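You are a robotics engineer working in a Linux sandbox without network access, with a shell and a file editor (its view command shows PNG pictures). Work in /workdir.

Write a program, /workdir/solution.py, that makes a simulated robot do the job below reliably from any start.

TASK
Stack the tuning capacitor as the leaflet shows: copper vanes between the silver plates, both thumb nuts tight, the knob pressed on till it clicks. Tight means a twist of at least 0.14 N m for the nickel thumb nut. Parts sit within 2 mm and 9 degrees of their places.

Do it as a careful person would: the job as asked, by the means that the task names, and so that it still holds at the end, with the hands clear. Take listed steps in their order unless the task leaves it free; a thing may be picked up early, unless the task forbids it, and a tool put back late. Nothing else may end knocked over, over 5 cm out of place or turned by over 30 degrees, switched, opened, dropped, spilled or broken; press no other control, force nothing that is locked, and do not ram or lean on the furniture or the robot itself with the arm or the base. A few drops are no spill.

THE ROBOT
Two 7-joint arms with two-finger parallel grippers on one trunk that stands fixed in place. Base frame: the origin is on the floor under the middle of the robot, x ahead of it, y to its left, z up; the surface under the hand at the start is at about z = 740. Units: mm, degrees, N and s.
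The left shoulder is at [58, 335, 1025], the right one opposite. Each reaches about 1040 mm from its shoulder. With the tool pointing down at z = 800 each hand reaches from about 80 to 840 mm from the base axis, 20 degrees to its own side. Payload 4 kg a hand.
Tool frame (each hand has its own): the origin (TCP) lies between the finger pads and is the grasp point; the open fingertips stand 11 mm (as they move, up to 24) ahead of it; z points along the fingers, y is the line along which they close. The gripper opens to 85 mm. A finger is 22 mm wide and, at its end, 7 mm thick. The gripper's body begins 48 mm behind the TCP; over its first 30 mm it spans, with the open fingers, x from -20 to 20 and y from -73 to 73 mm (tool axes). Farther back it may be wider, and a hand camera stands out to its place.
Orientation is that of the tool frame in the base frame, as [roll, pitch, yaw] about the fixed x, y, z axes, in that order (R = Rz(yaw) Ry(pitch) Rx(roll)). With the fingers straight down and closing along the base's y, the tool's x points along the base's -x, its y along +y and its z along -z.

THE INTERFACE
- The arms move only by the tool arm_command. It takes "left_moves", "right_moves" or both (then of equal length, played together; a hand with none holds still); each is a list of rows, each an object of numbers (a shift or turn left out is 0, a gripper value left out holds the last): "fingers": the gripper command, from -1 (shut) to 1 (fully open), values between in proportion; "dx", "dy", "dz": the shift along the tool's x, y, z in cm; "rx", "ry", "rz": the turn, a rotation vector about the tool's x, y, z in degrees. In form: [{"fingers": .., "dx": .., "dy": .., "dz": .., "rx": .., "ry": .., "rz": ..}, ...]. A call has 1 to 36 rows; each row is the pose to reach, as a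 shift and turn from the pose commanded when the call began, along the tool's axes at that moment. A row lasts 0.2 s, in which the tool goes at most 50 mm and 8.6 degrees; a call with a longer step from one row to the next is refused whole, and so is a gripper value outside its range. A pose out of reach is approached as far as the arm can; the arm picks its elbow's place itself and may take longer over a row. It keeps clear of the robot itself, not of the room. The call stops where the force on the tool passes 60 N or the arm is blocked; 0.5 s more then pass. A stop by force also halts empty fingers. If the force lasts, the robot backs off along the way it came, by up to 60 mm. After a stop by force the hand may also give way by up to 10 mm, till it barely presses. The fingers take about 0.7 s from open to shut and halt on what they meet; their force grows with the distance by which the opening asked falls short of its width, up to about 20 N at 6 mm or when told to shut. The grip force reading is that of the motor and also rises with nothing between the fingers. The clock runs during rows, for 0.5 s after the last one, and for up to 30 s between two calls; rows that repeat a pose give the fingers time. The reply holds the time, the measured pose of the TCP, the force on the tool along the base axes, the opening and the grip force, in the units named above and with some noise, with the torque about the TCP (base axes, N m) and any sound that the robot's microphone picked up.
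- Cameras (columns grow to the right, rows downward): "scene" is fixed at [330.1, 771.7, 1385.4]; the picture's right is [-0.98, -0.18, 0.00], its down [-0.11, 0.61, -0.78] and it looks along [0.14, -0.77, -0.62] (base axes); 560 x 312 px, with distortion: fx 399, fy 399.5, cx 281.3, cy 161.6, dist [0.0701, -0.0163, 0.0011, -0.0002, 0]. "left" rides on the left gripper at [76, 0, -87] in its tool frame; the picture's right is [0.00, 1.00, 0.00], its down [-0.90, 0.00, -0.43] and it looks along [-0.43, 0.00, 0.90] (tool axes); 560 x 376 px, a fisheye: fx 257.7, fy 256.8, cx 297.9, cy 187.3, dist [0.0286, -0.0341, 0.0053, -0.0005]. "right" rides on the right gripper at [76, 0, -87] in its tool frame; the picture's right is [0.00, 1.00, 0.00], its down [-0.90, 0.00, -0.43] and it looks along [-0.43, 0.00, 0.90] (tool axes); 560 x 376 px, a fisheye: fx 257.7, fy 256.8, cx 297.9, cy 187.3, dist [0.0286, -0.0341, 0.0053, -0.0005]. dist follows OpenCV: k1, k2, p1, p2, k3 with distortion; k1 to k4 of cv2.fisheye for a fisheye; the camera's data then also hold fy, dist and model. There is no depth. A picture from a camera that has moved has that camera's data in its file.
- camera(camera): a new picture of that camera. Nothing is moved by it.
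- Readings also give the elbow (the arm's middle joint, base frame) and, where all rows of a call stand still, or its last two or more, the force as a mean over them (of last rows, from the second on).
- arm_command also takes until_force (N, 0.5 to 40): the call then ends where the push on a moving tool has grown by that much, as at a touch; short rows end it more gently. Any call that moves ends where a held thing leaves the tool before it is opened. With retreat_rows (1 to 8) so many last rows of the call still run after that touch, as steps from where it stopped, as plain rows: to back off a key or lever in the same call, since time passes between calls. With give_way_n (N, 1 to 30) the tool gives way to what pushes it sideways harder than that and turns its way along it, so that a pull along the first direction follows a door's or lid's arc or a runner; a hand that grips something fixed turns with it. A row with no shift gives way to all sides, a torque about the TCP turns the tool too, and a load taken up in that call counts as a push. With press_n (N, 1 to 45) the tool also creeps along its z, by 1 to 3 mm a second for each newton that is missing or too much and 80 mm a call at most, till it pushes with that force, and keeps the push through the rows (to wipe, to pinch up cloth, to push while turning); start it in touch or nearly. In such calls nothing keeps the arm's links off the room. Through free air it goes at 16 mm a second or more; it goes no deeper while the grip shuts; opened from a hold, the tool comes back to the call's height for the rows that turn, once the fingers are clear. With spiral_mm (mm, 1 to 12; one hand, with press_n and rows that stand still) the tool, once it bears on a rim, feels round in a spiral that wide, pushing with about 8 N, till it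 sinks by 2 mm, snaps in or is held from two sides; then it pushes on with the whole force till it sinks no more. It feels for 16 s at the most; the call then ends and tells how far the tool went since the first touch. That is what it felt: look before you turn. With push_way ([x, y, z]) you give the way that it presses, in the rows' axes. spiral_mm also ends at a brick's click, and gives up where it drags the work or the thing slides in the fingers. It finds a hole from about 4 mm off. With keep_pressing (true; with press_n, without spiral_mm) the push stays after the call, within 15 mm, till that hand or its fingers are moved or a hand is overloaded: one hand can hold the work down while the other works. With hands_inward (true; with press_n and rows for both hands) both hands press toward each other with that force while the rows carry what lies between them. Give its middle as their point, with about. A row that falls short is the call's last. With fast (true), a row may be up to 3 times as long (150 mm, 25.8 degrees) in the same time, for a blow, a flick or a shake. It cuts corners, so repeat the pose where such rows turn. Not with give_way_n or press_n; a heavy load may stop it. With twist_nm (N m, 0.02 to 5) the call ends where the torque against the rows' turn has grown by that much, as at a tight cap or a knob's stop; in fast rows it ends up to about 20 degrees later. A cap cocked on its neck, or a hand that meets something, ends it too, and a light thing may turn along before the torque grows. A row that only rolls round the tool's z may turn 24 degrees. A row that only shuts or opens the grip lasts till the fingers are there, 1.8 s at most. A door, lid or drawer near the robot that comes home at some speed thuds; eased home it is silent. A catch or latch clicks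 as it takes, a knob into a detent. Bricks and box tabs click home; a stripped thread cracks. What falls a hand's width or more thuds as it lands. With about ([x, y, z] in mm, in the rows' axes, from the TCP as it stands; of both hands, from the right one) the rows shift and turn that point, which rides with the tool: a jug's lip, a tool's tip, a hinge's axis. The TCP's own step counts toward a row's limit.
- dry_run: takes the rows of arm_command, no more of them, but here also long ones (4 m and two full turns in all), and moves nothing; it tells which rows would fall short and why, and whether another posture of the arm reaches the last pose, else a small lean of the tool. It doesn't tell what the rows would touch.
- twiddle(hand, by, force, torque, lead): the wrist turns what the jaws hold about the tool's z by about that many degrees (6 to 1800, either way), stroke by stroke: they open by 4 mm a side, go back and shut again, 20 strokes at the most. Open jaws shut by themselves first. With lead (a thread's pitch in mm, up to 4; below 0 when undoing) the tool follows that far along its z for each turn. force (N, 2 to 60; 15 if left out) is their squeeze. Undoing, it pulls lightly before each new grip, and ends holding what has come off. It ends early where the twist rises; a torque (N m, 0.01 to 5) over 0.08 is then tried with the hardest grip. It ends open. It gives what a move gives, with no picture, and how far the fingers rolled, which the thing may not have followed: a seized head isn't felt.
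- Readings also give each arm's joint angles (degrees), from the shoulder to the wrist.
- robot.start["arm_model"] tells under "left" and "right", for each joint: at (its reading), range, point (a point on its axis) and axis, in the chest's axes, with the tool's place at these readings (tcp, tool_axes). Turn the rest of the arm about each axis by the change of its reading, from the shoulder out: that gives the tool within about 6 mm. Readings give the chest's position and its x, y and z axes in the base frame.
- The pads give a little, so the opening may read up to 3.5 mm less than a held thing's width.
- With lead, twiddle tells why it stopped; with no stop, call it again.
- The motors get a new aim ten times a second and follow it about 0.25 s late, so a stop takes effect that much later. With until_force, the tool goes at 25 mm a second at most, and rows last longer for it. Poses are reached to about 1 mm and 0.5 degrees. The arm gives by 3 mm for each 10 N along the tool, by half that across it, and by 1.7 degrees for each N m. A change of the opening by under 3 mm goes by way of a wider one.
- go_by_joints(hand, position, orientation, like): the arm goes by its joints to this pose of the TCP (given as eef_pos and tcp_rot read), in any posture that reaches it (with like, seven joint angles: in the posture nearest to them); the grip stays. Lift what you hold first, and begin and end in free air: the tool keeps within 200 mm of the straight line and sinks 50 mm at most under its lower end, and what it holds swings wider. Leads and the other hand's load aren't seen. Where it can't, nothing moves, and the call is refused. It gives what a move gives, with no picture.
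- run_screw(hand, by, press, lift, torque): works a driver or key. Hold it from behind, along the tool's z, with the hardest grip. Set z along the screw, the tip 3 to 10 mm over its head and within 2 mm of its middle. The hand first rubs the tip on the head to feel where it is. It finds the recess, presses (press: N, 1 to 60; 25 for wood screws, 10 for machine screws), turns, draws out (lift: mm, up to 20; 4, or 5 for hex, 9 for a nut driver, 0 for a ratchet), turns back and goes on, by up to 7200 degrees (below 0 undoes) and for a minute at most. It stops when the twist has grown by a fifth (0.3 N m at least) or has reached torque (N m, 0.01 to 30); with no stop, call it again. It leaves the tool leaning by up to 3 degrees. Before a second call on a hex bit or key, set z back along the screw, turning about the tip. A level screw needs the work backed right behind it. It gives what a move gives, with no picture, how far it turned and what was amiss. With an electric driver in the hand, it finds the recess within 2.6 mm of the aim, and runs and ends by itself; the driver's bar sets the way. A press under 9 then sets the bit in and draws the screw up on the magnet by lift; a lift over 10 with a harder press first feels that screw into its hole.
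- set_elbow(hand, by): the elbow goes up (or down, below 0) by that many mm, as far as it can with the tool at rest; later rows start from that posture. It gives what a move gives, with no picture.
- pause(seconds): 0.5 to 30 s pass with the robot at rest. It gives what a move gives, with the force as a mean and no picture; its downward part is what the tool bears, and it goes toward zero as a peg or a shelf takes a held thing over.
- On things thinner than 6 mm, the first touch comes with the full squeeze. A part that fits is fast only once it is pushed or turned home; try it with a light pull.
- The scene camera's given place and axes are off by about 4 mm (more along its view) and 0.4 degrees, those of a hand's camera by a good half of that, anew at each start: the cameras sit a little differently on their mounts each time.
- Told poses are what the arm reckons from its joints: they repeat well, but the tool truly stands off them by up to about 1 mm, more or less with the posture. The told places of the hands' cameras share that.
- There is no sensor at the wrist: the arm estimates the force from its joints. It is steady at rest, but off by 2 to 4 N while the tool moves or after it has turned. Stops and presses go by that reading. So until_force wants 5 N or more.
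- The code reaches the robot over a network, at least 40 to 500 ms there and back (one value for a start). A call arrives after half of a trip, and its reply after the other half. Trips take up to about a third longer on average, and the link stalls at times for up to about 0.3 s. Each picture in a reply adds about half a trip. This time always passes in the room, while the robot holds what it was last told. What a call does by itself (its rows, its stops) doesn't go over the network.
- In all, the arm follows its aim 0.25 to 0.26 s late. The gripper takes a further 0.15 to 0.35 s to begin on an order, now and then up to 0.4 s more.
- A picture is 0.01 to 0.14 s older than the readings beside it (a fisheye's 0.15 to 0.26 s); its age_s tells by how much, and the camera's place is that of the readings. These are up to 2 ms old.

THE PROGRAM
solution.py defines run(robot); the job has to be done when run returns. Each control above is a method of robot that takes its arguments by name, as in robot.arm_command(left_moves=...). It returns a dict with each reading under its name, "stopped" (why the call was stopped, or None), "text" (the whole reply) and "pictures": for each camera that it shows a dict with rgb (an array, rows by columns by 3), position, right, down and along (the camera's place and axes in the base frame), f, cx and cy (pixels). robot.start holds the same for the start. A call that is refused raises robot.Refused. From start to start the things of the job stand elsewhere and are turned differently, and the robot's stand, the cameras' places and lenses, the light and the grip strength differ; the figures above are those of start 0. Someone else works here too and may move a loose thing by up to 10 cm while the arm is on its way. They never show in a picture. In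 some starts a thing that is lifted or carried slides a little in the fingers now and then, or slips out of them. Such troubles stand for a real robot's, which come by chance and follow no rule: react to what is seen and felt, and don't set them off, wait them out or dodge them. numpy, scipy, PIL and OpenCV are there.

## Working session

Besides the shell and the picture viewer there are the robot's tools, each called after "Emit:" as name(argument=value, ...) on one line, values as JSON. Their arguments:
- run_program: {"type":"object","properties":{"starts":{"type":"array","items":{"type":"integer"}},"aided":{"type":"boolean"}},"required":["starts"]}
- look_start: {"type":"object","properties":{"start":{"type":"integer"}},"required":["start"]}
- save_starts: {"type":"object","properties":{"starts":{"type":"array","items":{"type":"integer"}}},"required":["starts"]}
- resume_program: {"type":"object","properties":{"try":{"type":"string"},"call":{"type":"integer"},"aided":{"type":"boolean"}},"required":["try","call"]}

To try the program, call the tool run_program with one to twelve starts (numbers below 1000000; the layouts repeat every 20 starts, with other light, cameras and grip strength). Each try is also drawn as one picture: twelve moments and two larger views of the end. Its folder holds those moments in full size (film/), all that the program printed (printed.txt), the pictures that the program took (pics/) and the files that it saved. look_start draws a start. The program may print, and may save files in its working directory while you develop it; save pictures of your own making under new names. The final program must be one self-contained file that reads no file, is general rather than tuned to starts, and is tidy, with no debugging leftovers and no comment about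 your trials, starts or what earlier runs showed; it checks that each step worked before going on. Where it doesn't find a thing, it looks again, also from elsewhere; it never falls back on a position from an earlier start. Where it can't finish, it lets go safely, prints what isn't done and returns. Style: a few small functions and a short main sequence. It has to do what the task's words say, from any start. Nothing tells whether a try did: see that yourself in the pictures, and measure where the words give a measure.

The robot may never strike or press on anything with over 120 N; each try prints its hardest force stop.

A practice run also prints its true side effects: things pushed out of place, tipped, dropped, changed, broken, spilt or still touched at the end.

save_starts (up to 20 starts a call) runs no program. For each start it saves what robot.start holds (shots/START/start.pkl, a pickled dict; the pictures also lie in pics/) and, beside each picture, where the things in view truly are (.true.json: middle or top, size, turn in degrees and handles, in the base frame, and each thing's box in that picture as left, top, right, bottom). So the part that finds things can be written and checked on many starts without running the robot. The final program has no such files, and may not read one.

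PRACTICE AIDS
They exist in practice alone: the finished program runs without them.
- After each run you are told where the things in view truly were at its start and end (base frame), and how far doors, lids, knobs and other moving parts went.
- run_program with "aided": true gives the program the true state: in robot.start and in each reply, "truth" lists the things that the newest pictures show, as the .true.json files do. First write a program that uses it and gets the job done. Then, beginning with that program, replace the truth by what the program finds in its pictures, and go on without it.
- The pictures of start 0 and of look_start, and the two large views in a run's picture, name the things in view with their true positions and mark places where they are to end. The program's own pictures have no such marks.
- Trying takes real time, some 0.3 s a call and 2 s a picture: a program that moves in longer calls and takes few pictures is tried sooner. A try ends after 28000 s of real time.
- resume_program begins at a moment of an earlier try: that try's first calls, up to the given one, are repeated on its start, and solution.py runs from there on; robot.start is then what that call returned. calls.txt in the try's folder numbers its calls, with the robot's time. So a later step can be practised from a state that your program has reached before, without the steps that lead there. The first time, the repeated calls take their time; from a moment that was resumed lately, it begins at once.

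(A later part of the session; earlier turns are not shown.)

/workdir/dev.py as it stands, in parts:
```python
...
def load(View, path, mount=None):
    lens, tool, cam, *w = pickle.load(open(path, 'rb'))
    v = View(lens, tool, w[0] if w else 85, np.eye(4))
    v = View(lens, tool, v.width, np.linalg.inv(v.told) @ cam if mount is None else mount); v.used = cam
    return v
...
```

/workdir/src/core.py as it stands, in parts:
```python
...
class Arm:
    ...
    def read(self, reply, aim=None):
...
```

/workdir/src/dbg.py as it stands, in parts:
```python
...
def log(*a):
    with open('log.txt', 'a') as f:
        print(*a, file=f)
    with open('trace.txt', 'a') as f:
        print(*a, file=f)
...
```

```bash
cd /workdir && cat > lg.py <<'E'
import sys,re
# lg.py run start [first last]: compact log
L=open(f'runs/{int(sys.argv[1]):03d}_start{sys.argv[2]}/log.txt').read().split('\n')
a,b=(int(sys.argv[3]),int(sys.argv[4])) if len(sys.argv)>3 else (0,99); st=0; out=''
for l in L:
    if l.startswith('STEP'): st=int(l.split()[1])
    if not a<=st<=b or (('found' in l or 'brassy' in l) and 'all' not in sys.argv): continue
    l=re.sub(r'-?\d+\.\d\d+',lambda m:f'{float(m.group()):.2f}' if abs(float(m.group()))<1 else f'{float(m.group()):.1f}',l)
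    l=re.sub(r'-?\b0\.(?![0-9])','0',l); l=re.sub(r' +',' ',l).replace('[ ','[').replace(' ]',']').replace(' 0 0 0]',']').replace('0.','.') if 0 else re.sub(r' +',' ',l).replace('[ ','[').replace(' ]',']').replace(' 0 0 0]',']')
    l=l.replace(' False','').replace('silver ','').replace('copper ','')
    out+=('\n' if not l.startswith(' ') else ' |')+l
print(out)
E
python lg.py 13 3
```

```text
STEP 0 plate 0 0.0
frame [458.3 85.3 751. 0 0 -0.28] 0.75
calibrate left [456.3 84.6 751. 0 0 0.02] 0.82 [0.48 -0.12 0.61 -0.24 0.06 -0.21] | inspect plate [-0.56 -0.06 0 0 0 -0.06] 1.0 | plan [463. 280. 760.] l c1.2 w36 ov8.0 at[2. -8.] h90/l0>h90/l0 drop0.0 v13 | near [0.02 0.12 0.56 0 0 0.02] 0.99 | held [-0.06 0.16 0.02 0 0 -0.03] 0.97 width 36.1 | inspect plate [0.58 0.13 0 0 0 0.05] 1.0 | plan True [464. 297. 760.] l c1.4 w36 ov8.0 at[2. -26.] h90/l0>h90/l0 drop5.0 v16 | near [-0.05 -0.1 0.3 0 0 -0.03] 0.98 | held [0.13 0.38 0.01 0 0 -0.35] 0.93 width 36.1 | frame [0.12 -0.33 0.45 0 0 -0.07] 0.78 | same [-0.14 0.01 0.03 0 0 0.06] 0.91 slid [-0.2 -0.23 -0.01 0.41 -0.67 -0.01] 0.91 | down 5.0 None | seated [0.04 -0.04 -0.02 0 0 -0.49] 0.87
STEP 1 spacer 0 152.9 | inspect spacer [-0.65 0.1 0] 0.92 | plan True [452. 190. 751.] l c0.9 w13 ov9.0 at[0 0] h165/l0>h105/l0 drop0.0 v22 | near [-0.05 0.1 0.19] 0.94 | held [-0.45 0.47 0] 0.89 width 12.9 | frame [-0.08 0.19 -0.32 0 0 0.03] 0.96 | same [-0.04 -0.01 0] 0.57 slid [0.01 -0.03 -0.23 -0.36 -2.0 0] 0.61 | down 0.76 None | seated [-0.03 -0.04 -0.75] 0.7
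STEP 2 spacer 0 195.3 | inspect spacer [-0.46 0.25 0] 0.97 | plan True [516. -15. 751.] l c0.9 w13 ov9.0 at[0 0] h150/l0>h150/l0 drop0.0 v28 | near [0 -0.03 0] 0.59
MISHAP the fingers did not take the spacer 212.9
STEP 2 spacer 1 212.9
frame [457.4 84.6 751. 0 0 -0.01] 0.77 | inspect spacer [-0.6 0.04 0] 0.95 | plan True [543. 173. 751.] l c0.9 w13 ov9.0 at[0 0] h165/l0>h120/l0 drop0.0 v37 | near [-0.22 0.03 0.26] 0.93 | held [-0.57 0.1 0] 0.78 width 12.0 | frame [-0.86 0.05 0.08 0 0 -0.06] 0.95 | same [-0.02 0.05 0] 0.51 slid [0.03 0.04 -0.35 -1.3 -1.9 0] 0.53 | down 0.18 None | seated [0.08 0.02 -0.19] 0.87
STEP 3 vane 0 292.2 | inspect vane [-0.78 0.32 0 0 0 0.33] 0.96 | plan True [486. -121. 751.] l c0.7 w19 ov8.9 at[0 0] h105/l0>h105/l0 drop0.0 v43 | near [0.1 -0.05 0.44 0 0 0.21] 0.94 | held [0.4 0.47 0 0 0 -0.14] 0.89 width 18.9 | frame [0.09 -0.17 0.53 0 0 0.07] 0.82 | same [0.09 0.02 -0.03 0 0 -0.16] 0.71 slid [0.08 0.1 -0.2 -0.38 0.17 -0.14] 0.7 | down 0.21 None | seated [0.03 0.03 -0.82] 0.78
STEP 4 plate 0 331.5 | inspect plate [0.21 0 0 0 0 -0.03] 1.0 | plan [394. 279. 760.] l c1.1 w36 ov8.0 at[2. -8.] h90/l0>h90/l0 drop0.0 v49 | near [-0.1 0.08 0.43 0 0 -0.03] 1.0 | held [0.57 0.3 0.02 0 0 0.05] 0.98 width 36.1 | inspect plate [0.77 -0.41 0 0 0 -0.08] 1.0 | plan True [394. 296. 760.] l c1.3 w36 ov8.0 at[2. 26.] h90/l0>h90/l0 drop3.4 v52 | near [-0.12 0.07 0.54 0 0 0.06] 0.98 | held [-0.16 0.02 0.02 0 0 -0.03] 0.93 width 36.1 | frame [-0.15 0.35 -0.18] 0.68 | same [0.09 0.14 0.02 0 0 0.05] 0.79 slid [0.13 0.13 0.18 -0.16 0.86 0.02] 0.79 | down 4.0 None | seated [-0.38 -0.11 0.17 0 0 -0.08] 0.86
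STEP 5 spacer 0 395.2 | inspect spacer [-0.28 -0.2 0] 0.95 | plan True [366. 202. 751.] l c0.8 w13 ov9.0 at[0 0] h150/l0>h105/l0 drop0.0 v58 | near [-0.21 0.17 0.28] 0.95 | held [-0.03 0.68 0] 0.78 width 12.4 | frame [-0.08 -0.46 -0.23 0 0 -0.03] 0.95 | same [-0.12 0.01 0.01] 0.53 slid [-0.01 -0.05 -0.11 -0.7 -3.0 0] 0.66 | down 0.64 None | seated [0.2 0.16 0.38] 0.66
STEP 6 spacer 0 436.0 | inspect spacer [-0.89 0.3 0] 0.94 | plan True [568. -13. 751.] l c0.8 w13 ov9.0 at[0 0] h150/l0>h105/l0 drop0.0 v64 | near [-0.07 0.1 0.2] 0.96 | held [-0.36 -0.15 0] 0.75 width 12.9 | frame [0.12 0.21 0.02 0 0 -0.07] 0.96 | same [-0.16 0.17 0.02] 0.56 slid [0.03 0.03 0.14 -2.0 -2.0 0] 0.69 | down 0.27 None | seated [-0.06 0.01 0.57] 0.87
STEP 7 vane 0 482.0 | inspect vane [-0.74 -0.07 0 0 0 -0.35] 0.97 | plan True [398. -121. 751.] l c0.7 w19 ov8.9 at[0 0] h105/l0>h105/l0 drop0.0 v70 | near [0.17 0.12 0.38 0 0 0.27] 0.95 | held [0.43 0.2 0.01 0 0 -0.26] 0.88 width 18.9 | frame [0.1 -0.27 0.15 0 0 0.07] 0.81 | same [0.09 0.01 -0.02 0 0 -0.05] 0.7 slid [0.06 0.02 -0.21 -0.42 -0.29 0.07] 0.67 | down 0.99 None | seated [-0.17 0.2 -0.42 0 0 0.22] 0.81
STEP 8 plate 0 519.0 | inspect plate [-0.09 0.26 0 0 0 -0.04] 1.0 | plan [534. 280. 760.] l c1.0 w36 ov8.0 at[2. 8.] h90/l0>h90/l0 drop0.0 v76 | near [-0.22 -0.09 0.51] 1.0 | held [0.6 0.16 -0.01 0 0 -0.03] 0.97 width 36.1 | inspect plate [0.49 -0.15 0 0 0 -0.08] 1.0 | plan True [534. 262. 760.] l c1.1 w36 ov8.0 at[2. 23.] h90/l0>h90/l0 drop3.4 v79 | near [-0.19 0.2 0.31 0 0 0.04] 0.98 | held [0.26 0.27 0.02 0 0 -0.42] 0.94 width 36.1 | frame [-0.2 0.11 -0.09 0 0 0.08] 0.68 | same [0.04 -0.33 0.03 0 0 -0.02] 0.83 slid [0.05 -0.34 0.44 -0.35 0.59 -0.02] 0.83 | down 4.4 None | seated [0.25 -0.1 0.91 0 0 0.13] 0.89
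STEP 9 spacer 0 579.0 | inspect spacer [-1.0 0.22 0] 0.94 | plan True [549. -46. 751.] l c0.8 w13 ov9.0 at[0 0] h135/l0>h105/l0 drop0.0 v85 | near [-0.13 0.05 0.12] 0.91 | held [-0.29 0.57 0] 0.6 width 12.9 | frame [0 -0.05 -0.14 0 0 -0.16] 0.92 | same [-0.08 -0.01 0] 0.57 slid [-0.04 -0.06 -0.1 -0.47 -1.4 0] 0.57 | down 0.90 None | seated [0.17 0.06 -0.19] 0.67
STEP 10 spacer 0 620.0 | inspect spacer [-0.35 -0.05 0] 0.94 | plan True [304. 7. 751.] l c0.8 w13 ov9.0 at[0 0] h120/l0>h105/l0 drop0.0 v91 | near [0.08 0.08 0.01] 0.92 | held [0.01 0.31 0] 0.59 width 12.9 | frame [0.14 0.26 0.17 0 0 0.06] 0.93 | same [-0.1 0.18 0.02] 0.57 slid [0 0.01 0.02 -2.4 -1.6 0] 0.68 | down 0.58 None | seated [0.27 0.04 -0.13] 0.75
STEP 11 vane 0 659.2 | inspect vane [0.37 0.27 0 0 0 0.02] 0.97 | plan True [325. -141. 751.] l c0.7 w19 ov8.9 at[0 0] h-169/l0>h75/l0 drop0.0 v97 | near [0.03 -0.19 0.34 0 0 -0.02] 0.95 | held [-0.47 0.32 0.02 0 0 -0.41] 0.96 width 18.9 | frame [0.04 -0.06 0.01 0 0 0.07] 0.79 | same [-0.21 0.3 0.01 0 0 -0.09] 0.43 slid [-0.05 0.31 0.36 -1.7 0.76 -3.0] 0.67 | down 0.83 None | seated [0.04 0.13 -0.47 0 0 -0.1] 0.79
STEP 12 plate 0 705.8 | inspect plate [-0.19 -0.39 0 0 0 -0.16] 1.0 | plan [324. 279. 760.] l c1.3 w36 ov8.0 at[2. 8.] h90/l0>h90/l0 drop0.0 v103 | near [-0.2 0.5 0.66 0 0 0.1] 0.98 | held [0.53 0.08 -0.03 0 0 -0.24] 0.95 width 36.1 | inspect plate [0.76 -0.65 0 0 0 -0.32] 0.97 | plan True [324. 261. 760.] l c1.2 w36 ov8.0 at[2. 23.] h90/l0>h90/l0 drop3.4 v106 | near [0.01 0.03 0.41 0 0 0.12] 0.96 | held [0.37 -0.27 0.02 0 0 -0.47] 0.94 width 36.1 | frame [-0.16 0.25 0.24 0 0 0.04] 0.69 | same [-0.15 -0.27 -0.02 0 0 0.32] 0.44 slid [-0.29 0.09 -5.6 8.1 3.0 0.28] 0.76 | down 4.0 None | seated [0.56 -0.39 -0.51 0 0 0.24] 0.73
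STEP 13 spacer 0 770.6 | inspect spacer [-0.22 -0.3 0] 0.92 | plan True [258. 61. 740.] l c1.5 w13 ov9.0 at[0 0] h180/l0>h165/l0 drop0.0 v112 | near [0.03 0.22 0.11] 0.92 | held [-0.6 -0.22 0] 0.94 width 12.9 | frame [-1.1 0.26 -0.81 0 0 0.03] 0.83 | same [-0.43 0 0.04] 0.77 slid [0.01 0.01 0.81 -0.78 -0.73 0] 0.8 | down 0.72 None | seated [0.11 -0.21 -1.8] 0.91
STEP 14 spacer 0 812.7 | inspect spacer [-0.31 0.47 0] 0.95 | plan True [243. -50. 740.] l c2.4 w13 ov9.0 at[5. 0] h180/l0>h105/l0 drop0.0 v118 | near [-0.2 -0.2 0.18] 0.92 | held [-0.02 -0.03 0] 0.95 width 12.9 | frame [0.99 -0.1 0.28 0 0 -0.16] 0.91 | same [-0.27 0.05 0.02] 0.52 slid [-0.03 0.05 0.56 0.04 2.0 0] 0.42 | down 0.69 None | seated [0.4 0.08 -0.98] 0.76
STEP 15 top plate 0 856.4 | inspect top plate [-0.84 -0.04 0 0 0 0.26] 0.97 | plan [569. 84. 760.] l c1.0 w16.2 ov6.2 at[-28. 0] h150/l0>h150/l0 drop0.0 v124 | near [0.31 0.02 0.64 0 0 -0.35] 0.91 | held [0.07 0.05 0 0 0 -0.05] 0.86 width 15.6 | inspect top plate [-0.14 0.05 0 0 0 0.31] 0.98 | plan True [583. 85. 760.] l c0.5 w51 ov12.5 at[-15. 0] h91/l0>h90/l0 drop0.0 v127 | near [-0.03 -0.15 0.65 0 0 0.01] 0.96 | held [0.17 0.11 0 0 0 0.01] 0.83 width 50.8 | frame [0.21 0.08 0.92 0 0 0.02] 0.55 | same [0.09 0.09 0.02 0 0 -0.03] 0.73 slid [0.12 0.13 -0.05 0.14 -0.04 0] 0.71 | down 0.24 None | seated [-0.27 -0.25 -1.0 0 0 0.14] 0.82
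STEP 16 thumb nut 0 915.8 | inspect thumb nut [-0.41 -0.2 0] 0.9 | plan True [363. -27. 751.] l c0.5 w22 ov11.0 at[0 0] h135/l0>h150/l0 drop0.0 v133 | near [0.01 0.11 0.07] 0.84 | held [-0.36 0.45 0] 0.72 width 21.2 | frame [-0.08 -0.6 -0.63 0 0 0.04] 0.79 | same [0.26 0.07 -0.01] 0.76 slid [0.04 0.03 -0.32 -1.1 0.61 0] 0.76 | down 0.86 None | frame [0.14 0.19 0.18 0 0 -0.09] 0.75 | nut [-0.08 0.06 6.0] 0.83 | twiddle ['chest axes: [[1.0, 0.0, 0.0], [0.0, 1.0, 0.0], [0.0, 0.0, 1.0]]', 'fingers rolled: 930.0', 'strokes: 6'] -2.9 | frame [-0.01 0.21 0.07 0 0 0.08] 0.77 | nut [-0.05 -0.05 3.6] 0.88 | twiddle ['chest axes: [[1.0, 0.0, 0.0], [0.0, 1.0, 0.0], [0.0, 0.0, 1.0]]', 'fingers rolled: 930.0', 'strokes: 6'] -2.8 | frame [0.01 -0.13 -0.15 0 0 0.06] 0.77 | nut [0.01 -0.05 1.6] 0.9 | twiddle ['fingers rolled: 326.0', 'strokes: 4', 'stopped: the twist at the wrist rose to the torque asked for'] -0.10 | seated [-0.07 0.2 -1.1] 0.62
STEP 17 thumb nut 0 1159.3 | inspect thumb nut [-0.16 -0.23 0] 0.87 | plan True [323. -31. 751.] l c0.5 w22 ov11.0 at[0 0] h120/l0>h150/l0 drop0.0 v145 | near [-0.22 0.1 0.13] 0.85 | held [0.25 0.33 0] 0.68 width 22.1 | frame [-0.2 0.15 -0.37 0 0 0.09] 0.84 | same [0.05 0.25 0.01] 0.62 slid [0.06 0.04 0.09 -1.4 0.31 0] 0.64 | down 0.50 None | frame [0.05 -0.05 -0.19 0 0 0.06] 0.82 | nut [-0.02 -0.03 6.7] 0.73 | twiddle ['chest axes: [[1.0, 0.0, 0.0], [0.0, 1.0, 0.0], [0.0, 0.0, 1.0]]', 'fingers rolled: 930.0', 'strokes: 6'] -3.0 | frame [0.04 -0.16 0.27 0 0 0.05] 0.83 | nut [-0.11 -0.07 4.0] 0.77 | twiddle ['chest axes: [[1.0, 0.0, 0.0], [0.0, 1.0, 0.0], [0.0, 0.0, 1.0]]', 'fingers rolled: 930.0', 'strokes: 6'] -3.1 | frame [0.17 -0.01 -0.17 0 0 -0.03] 0.83 | nut [-0.04 -0.01 1.2] 0.77 | twiddle ['fingers rolled: 352.0', 'strokes: 4', 'stopped: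 the twist at the wrist rose to the torque asked for'] -0.90 | seated [-0.07 0.31 -0.58] 0.77
STEP 18 knob 0 1404.7 | inspect knob [-0.95 0.64 0] 0.8 | plan True [465. -33. 751.] l c0.5 w30 ov12.0 at[0 0] h135/l0>h150/l0 drop0.0 v157 | near [0.12 -0.19 0.56] 0.78 | held [0.23 -0.22 0.01] 0.69 width 29.9 | frame [0.31 -0.34 0.29 0 0 0.01] 0.76 | same [-0.11 -0.04 0.02] 0.56 slid [-0.03 -0.07 0.36 0.82 0.42 0] 0.55 | down 0.86 None True | seated [0.09 0.36 1.2] 0.57
```

```bash
cd /workdir && sed -i "s/^    l=l.replace(' False','')/    l=re.sub(r\"'chest axes.*?\\\\]\\\\]', \",'',l).replace('the twist at the wrist rose to the ','').replace('fingers ','')\n    l=l.replace(' False','')/" lg.py && python lg.py 13 0 7 7; python lg.py 13 0 16 17 | cut -c1-1800; python lg.py 13 18 5 5;  python lg.py 13 18 16 18
```

```text
STEP 7 vane 0 495.6 | inspect vane [-0.35 0.01 0 0 0 -0.07] 0.95 | plan True [398. -120. 751.] l c0.7 w19 ov8.9 at[0 0] h105/l0>h105/l0 drop0.0 v61 | near [0.11 -0.08 0.31 0 0 -0.06] 0.94 | held [0.25 0.26 0.01 0 0 0.03] 0.89 width 18.7
MISHAP the vane slipped out of the 519.1
STEP 7 vane 1 519.1
frame [456.0 85.1 751. 0 0 0.08] 0.63 | inspect vane [-0.49 0.25 0 0 0 -0.14] 0.97 | plan True [397. -119. 751.] l c0.7 w19 ov8.9 at[0 0] h64/l0>h60/l0 drop0.0 v71 | near [0.02 -0.29 0.43 0 0 -0.08] 0.95 | held [0.19 -0.07 0.01 0 0 0.19] 0.92 width 18.7 | frame [0.21 0 0.31 0 0 0.03] 0.79 | same [-0.04 -0.17 0 0 0 -0.18] 0.8 slid [0.01 -0.17 0.03 0.24 0.42 -0.4] 0.79 | down 0.52 None | seated [-0.18 0.35 -0.65 0 0 0.58] 0.72

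STEP 16 thumb nut 0 1060.6 | inspect thumb nut [-0.47 0.14 0] 0.95 | plan True [363. -27. 751.] l c0.5 w22 ov11.0 at[0 0] h135/l0>h150/l0 drop0.0 v134 | near [-0.11 -0.19 -0.12] 0.86 | held [0.21 0 0] 0.74 width 21.1 | frame [0.33 0.23 -0.04 0 0 0.03] 0.73 | same [0.06 0.06 0] 0.48 slid [0 -0.02 0.54 4.6 4.5 0] 0.37 | BLOCKED at -1.6 | frame [0.12 0.09 -0.06] 0.69 | same [-0.05 0.1 0.01] 0.25 slid [0.03 0 -1.9 1.3 1.6 0] 0.67 | BLOCKED at -3.3 | frame [-0.42 -0.21 -0.39 0 0 -0.05] 0.76 | same [0.17 -0.27 -0.03] 0.67 slid [0 0.01 -0.51 0.5 0.11 0] 0.67 | BLOCKED at -3.7
MISHAP the thumb nut does not go on 1128.4
STEP 16 thumb nut 1 1128.4
frame [457.0 85.2 751. 0 0 0.17] 0.67 | inspect thumb nut [-0.2 0.27 0] 0.9 | plan True [365. -28. 751.] l c0.5 w22 ov11.0 at[0 0] h135/l0>h150/l0 drop0.0 v153 | near [-0.02 -0.17 -0.15] 0.83 | held [0.06 0.51 0] 0.75 width 21.1 | frame [-0.35 -0.02 0.4 0 0 0.05] 0.73 | same [-0.01 0.17 0.02] 0.71 slid [0.02 0 0.28 -0.2 0.53 0] 0.71 | BLOCKED at -3.6 | frame [-0.15 0.01 -0.16 0 0 0.01] 0.74 | same [-0.04 -0.03 0] 0.69 slid [0.01 0.01 0.4 0.81 0.46 0] 0.66 | down -0.67 None | frame [0.27 0.2 -0.11 0 0 -0.18] 0.75 | nut [0.17 0.06 5.7] 0.86 | twiddle ['rolled: 930.0', 'strokes: 6'] -1.6 | frame [-0.24 0.1 0.09 0 0 0.13] 0.75 | nut [-0.05 -0.14 3.2] 0.89 | twiddle ['rolled: 930.0', 'strokes: 6'] -2.1 | frame [-0.1 -0.13 0.07 0 0 0.08] 0.75 | nut [0.02 -0.18 0.63] 0.9 | twiddle ['rolled: 686.0', 'strokes: 8', 'stopped: torque asked for'] -0.25 | seated [0.23 -0.18 0.21] 0.86
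STEP 17 thumb nut 0 1484.4 | inspect thumb nut [-0.29 0.45 0] 0.9 | plan True [307. -27. 751.] l c0.5 w22 ov11.0 at[0 0] h120/l0>h150/l0 drop0.0 v168 | near [0.1 -0.09 -0.18] 0.83 | held [0.03 0.5 0] 0.74 width 22.0 | frame [-0.23 0.26 -0.05 0 0 0.02] 0.76 | same [0.23 0.15 0] 0.54 slid [0.07 0.05 0.2 -0.2 1.6 0] 0.53 | down 1.1 None | frame [0.01 -0.11 -0.02 0 0 -0.04] 0.77 | nut [0.06 -0.23 6.1] 0.73 | twiddle ['rolled: 930.0', 'strokes: 6'] -1.1 | frame [-0.06 -0.01 -0.23 0 0 -0.04] 0.78 | nut [0.07 -0.08 3.4] 0.84 | twiddle ['rolled: 930.0', 'strokes: 6'] -2.6 | frame [-0.05 0.04 0.2 0 0 -0.01] 0.76 | nut [0.03 -0.13 0.81] 0.84 | twiddle ['rolled: 713.0', 'strokes: 8'] -0.15 | frame [0.21 -0.2 -0.08 0 0 -0.01] 0.8 | nut [0.06 -0.23 0.18] 0.72 | twiddle ['rolled: 451.0', 'strokes: 6', 'stopped: the grip shut on nothing'] -2.1 | frame [-1.7 -0.5 0.16 0 0 -0.35] 0.12
MISHAP the frame is not where it was 1884.7
STEP 17 thumb nut 1 1884.7
frame [447.8 77.4 751. 0 0 -9.1] 0.52
STEP 17 thumb nut 2 1921.1
frame [448.3 77.3 751. 0 0 -8.4] 0.64
STEP 17 thumb nut 3 1957.2
frame [447.5 77.5 751. 0 0 -8.6] 0.56
STEP 17 thumb nut 4 1993.3
frame [447.7 77.7 751. 0 0 -8.5] 0.55
STEP 17 thumb nut 5 2028.8
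frame [447.6 77.2 751. 0 0 -8.6] 0.56


STEP 5 spacer 0 445.5 | inspect spacer True [-0.14 0.83 0 0 0 0.35] 0.99 | plan [463. 260. 740.] l c3.2 w14 ov3.0 at[-7. 4.] h180/l0>h150/l0 drop0.0 v49 | near [-0.06 0.1 0.01 0 0 1.7] 0.48 | held [-1.2 0.17 0 0 0 0.83] 0.35 width 15.1 | inspect spacer True [-1.9 -3.6 0 0 0 176.8] 0.0
MISHAP the spacer is not where it was 489.6
STEP 5 spacer 1 489.6
frame [524.5 91.1 751. 0 0 -72.9] 0.73 | inspect spacer True [-0.68 2.7 0 0 0 1.0] 0.0
MISHAP the spacer is not where it was 538.8
STEP 5 spacer 2 538.8
frame [524.8 91.1 751. 0 0 -72.9] 0.69 | inspect spacer True [-0.34 -2.4 0 0 0 -1.6] 0.0
MISHAP the spacer is not where it was 586.0
STEP 5 spacer 3 586.0
frame [524.7 91.1 751. 0 0 -72.8] 0.73 | inspect spacer True [-0.68 -0.81 0 0 0 0.62] 0.97 | plan [603. 7. 751.] l c2.2 w13 ov5.5 at[-8. 0] h177/l0>h-120/l-56 drop0.0 v76 | near [-0.05 -0.07 0.01 0 0 1.8] 0.64 | held [0.29 -0.3 0 0 0 0.2] 0.76 width 12.0 | inspect spacer [-0.17 -0.35 0] 0.95 | plan True [667. 47. 751.] l c0.8 w13 ov9.0 at[0 0] h150/l0>h122/l0 drop0.0 v79 | near [-0.29 0.16 0.25] 0.95 | held [0.39 0.17 0] 0.66 width 12.0 | frame [0.05 -0.11 0.13 0 0 -0.04] 0.88 | same [-0.07 0.02 0] 0.51 slid [-0.04 -0.01 -0.27 -1.0 -2.6 0] 0.56 | down 0.43 None | seated [-0.05 0.12 -1.1] 0.79

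STEP 16 thumb nut 0 1358.7 | inspect thumb nut [0.06 0.53 0] 0.96 | plan True [507. -26. 751.] l c0.5 w22 ov11.0 at[0 0] h135/l0>h152/l0 drop0.0 v156 | near [0 0 0.04] 0.49
MISHAP the did not take the thumb nut 1379.7
STEP 16 thumb nut 1 1379.7
frame [524.6 91.1 751. 0 0 -72.8] 0.67 | inspect thumb nut [-0.19 -0.13 0] 0.96 | plan True [555. -31. 751.] l c0.5 w22 ov11.0 at[0 0] h150/l0>h152/l0 drop0.0 v165 | near [0.13 0.16 0.11] 0.86 | held [0 0.09 0] 0.74 width 21.6 | frame [-0.17 -0.24 -0.05 0 0 0.04] 0.8 | same [0.03 -0.01 0] 0.69 slid [0 -0.02 -0.11 -0.28 -0.15 0] 0.69 | down 0.66 None | frame [0.17 0.04 0.53 0 0 -0.06] 0.79 | nut [0.24 0.22 6.3] 0.79 | twiddle ['rolled: 900.0', 'strokes: 6'] -1.8 | frame [0.25 0.15 -0.19 0 0 0.03] 0.81 | nut [0.18 0.15 3.7] 0.84 | twiddle ['rolled: 900.0', 'strokes: 6'] -2.5 | frame [0 0.14 -0.03 0 0 -0.04] 0.83 | nut [0.21 0.11 1.2] 0.81 | twiddle ['rolled: 374.0', 'strokes: 5', 'stopped: torque asked for'] -0.56 | seated [-0.04 0.06 -1.3] 0.61
STEP 17 thumb nut 0 1685.5 | inspect thumb nut [-0.22 -0.01 0] 0.94 | plan True [513. -92. 751.] l c0.5 w22 ov11.0 at[0 0] h135/l0>h152/l0 drop0.0 v177 | near [0 0.01 0.08] 0.86 | held [-0.05 0.21 0] 0.7 width 21.6 | frame [0.03 0.17 -0.52 0 0 -0.08] 0.77 | same [0.11 -0.12 -0.02] 0.68 slid [-0.01 -0.03 -0.31 -0.36 0.11 0] 0.7 | down 0.91 None | frame [-0.14 -0.16 0.11 0 0 -0.05] 0.74 | nut [0.15 0.16 6.3] 0.82 | twiddle ['rolled: 920.0', 'strokes: 6'] -1.6 | frame [-0.07 0.02 -0.14 0 0 0.02] 0.76 | nut [0.17 0.12 3.8] 0.86 | twiddle ['rolled: 920.0', 'strokes: 6'] -1.4 | frame [0.12 -0.02 0.01 0 0 0.05] 0.76 | nut [0.11 0.17 1.8] 0.84 | twiddle ['rolled: 342.0', 'strokes: 4', 'stopped: torque asked for'] -0.94 | seated [0.09 0.09 -0.3] 0.7
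STEP 18 knob 0 1946.4 | inspect knob [-0.23 0.42 0] 0.74 | plan True [665. -32. 751.] l c0.8 w30 ov10.1 at[0 0] h150/l-10>h152/l-10 drop0.0 v189 | near [0.12 -0.02 0.26] 0.76 | held [0.17 -0.25 0.01] 0.66 width 29.9 | frame [0.17 -0.15 -0.1 0 0 -0.09] 0.67 | same [-0.2 -0.02 0.01] 0.56 slid [0.02 -0.18 4.3 5.7 10.2 0] 0.67 | BLOCKED at -2.3 | frame [0.12 0.26 0.39 0 0 0.03] 0.66 | same [0.46 -0.1 0] 0.75 slid [0.45 -0.05 0.06 0.65 0.21 0] 0.76 | BLOCKED at -2.1 | frame [0.14 -0.11 -0.12 0 0 -0.01] 0.66 | same [0.12 -0.26 -0.01] 0.75 slid [0.09 -0.23 -0.16 0.52 0.2 0] 0.75 | BLOCKED at -2.8
MISHAP the knob does not go on 2026.0
STEP 18 knob 1 2026.0
frame [524.8 91.1 751. 0 0 -73.0] 0.57 | inspect knob [-0.57 0.15 0] 0.79 | plan True [665. -32. 751.] l c0.8 w30 ov10.1 at[0 0] h150/l-10>h152/l-10 drop0.0 v208 | near [0.14 -0.17 0.16] 0.77 | held [0.25 0.08 0] 0.65 width 29.9 | frame [0.33 -0.25 -0.2 0 0 0.1] 0.66 | same [-0.24 0.18 0.02] 0.6 slid [0.09 -0.06 4.5 5.8 9.9 0] 0.68 | down 1.2 None True | seated [-0.24 0.13 1.4] 0.78
```

View /workdir/runs/013_start3/film.png

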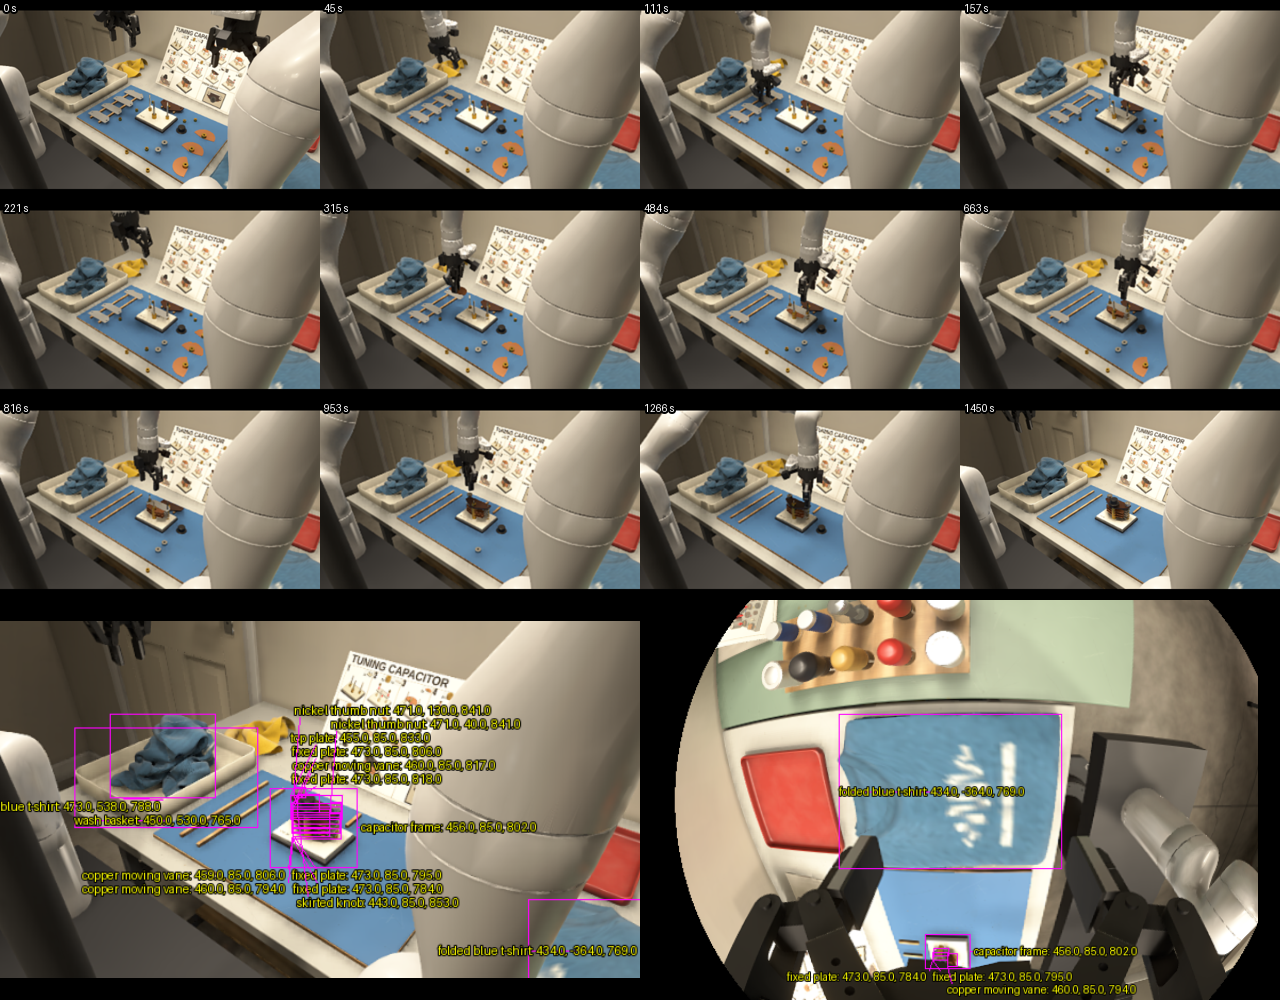

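```bash
cd /workdir && for s in 0 18; do grep -B3 -A2 BLOCKED runs/013_start$s/trace.txt | grep -v "^--" | awk '/BLOCKED|push|view/' | cut -c1-120; done; grep -B12 "MISHAP the frame" runs/013_start0/trace.txt | cut -c1-130 | head -16; grep -h "w [0-9.]* F" runs/013_start0/trace.txt | head -0; python - <<'E'
import pickle,glob
for s in (0,3,18,2):
    st=pickle.load(open(f'shots/{s}/start.pkl','rb')); print([k for k in st.keys()] if s==0 else '')
E
```

```text
  BLOCKED at -1.5811359897875263
      view 139
  BLOCKED at -3.344984084132193
      view 142
  BLOCKED at -3.683847334084021
      view 145
  BLOCKED at -3.6272748535245682
      view 158
  BLOCKED at -2.2767415300122593
      view 194
  BLOCKED at -2.0707948690921967
      view 197
  BLOCKED at -2.7663165604441247
      view 200
      . 1805.5 l [471.4  40.4 860.9] w 31.9 F [-1.6  0.   1.3]  
      . 1871.0 l [474.1  42.  859.4] w 0.0 F [ 1.2 -1.2 -1.1] the grip shut on nothing 
  twiddle ['fingers rolled: 451.0', 'strokes: 6', 'stopped: the grip shut on nothing'] -2.140815675233057
      . 1872.3 l [473.9  41.8 869.7] w 0.0 F [ 1.1  0.1 -0.2]  
      . 1873.6 l [474.1  42.1 905.1] w 0.0 F [-0.6  0.5  0.8]  
      . 1878.9 l [471.9  40.6 905.3] w 0.0 F [1.4 0.  0.9]  
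      . 1880.5 l [471.9  40.5 905.2] w 31.9 F [ 1.4 -0.1  0.8]  
      . 1882.3 l [405.9  78.4 896.7] w 31.9 F [ 0.4  0.5 -1.2]  
      view 181
      . 1884.7 l [471.7  40.4 896.4] w 31.9 F [ 0.8  0.1 -0.3]  
      view 182
  frame [-1.68 -0.5   0.16  0.    0.   -0.35] 0.12
MISHAP the frame is not where it was 1884.7
['stopped', 'text', 't', 'left_eef_pos', 'left_tcp_rot', 'left_ft_force', 'left_moment', 'left_width', 'left_finger_force', 'left_joint angles', 'left_elbow', 'right_eef_pos', 'right_tcp_rot', 'right_ft_force', 'right_moment', 'right_width', 'right_finger_force', 'right_joint angles', 'right_elbow', 'chest position', 'chest axes', 'pictures', 'arm_model']
```

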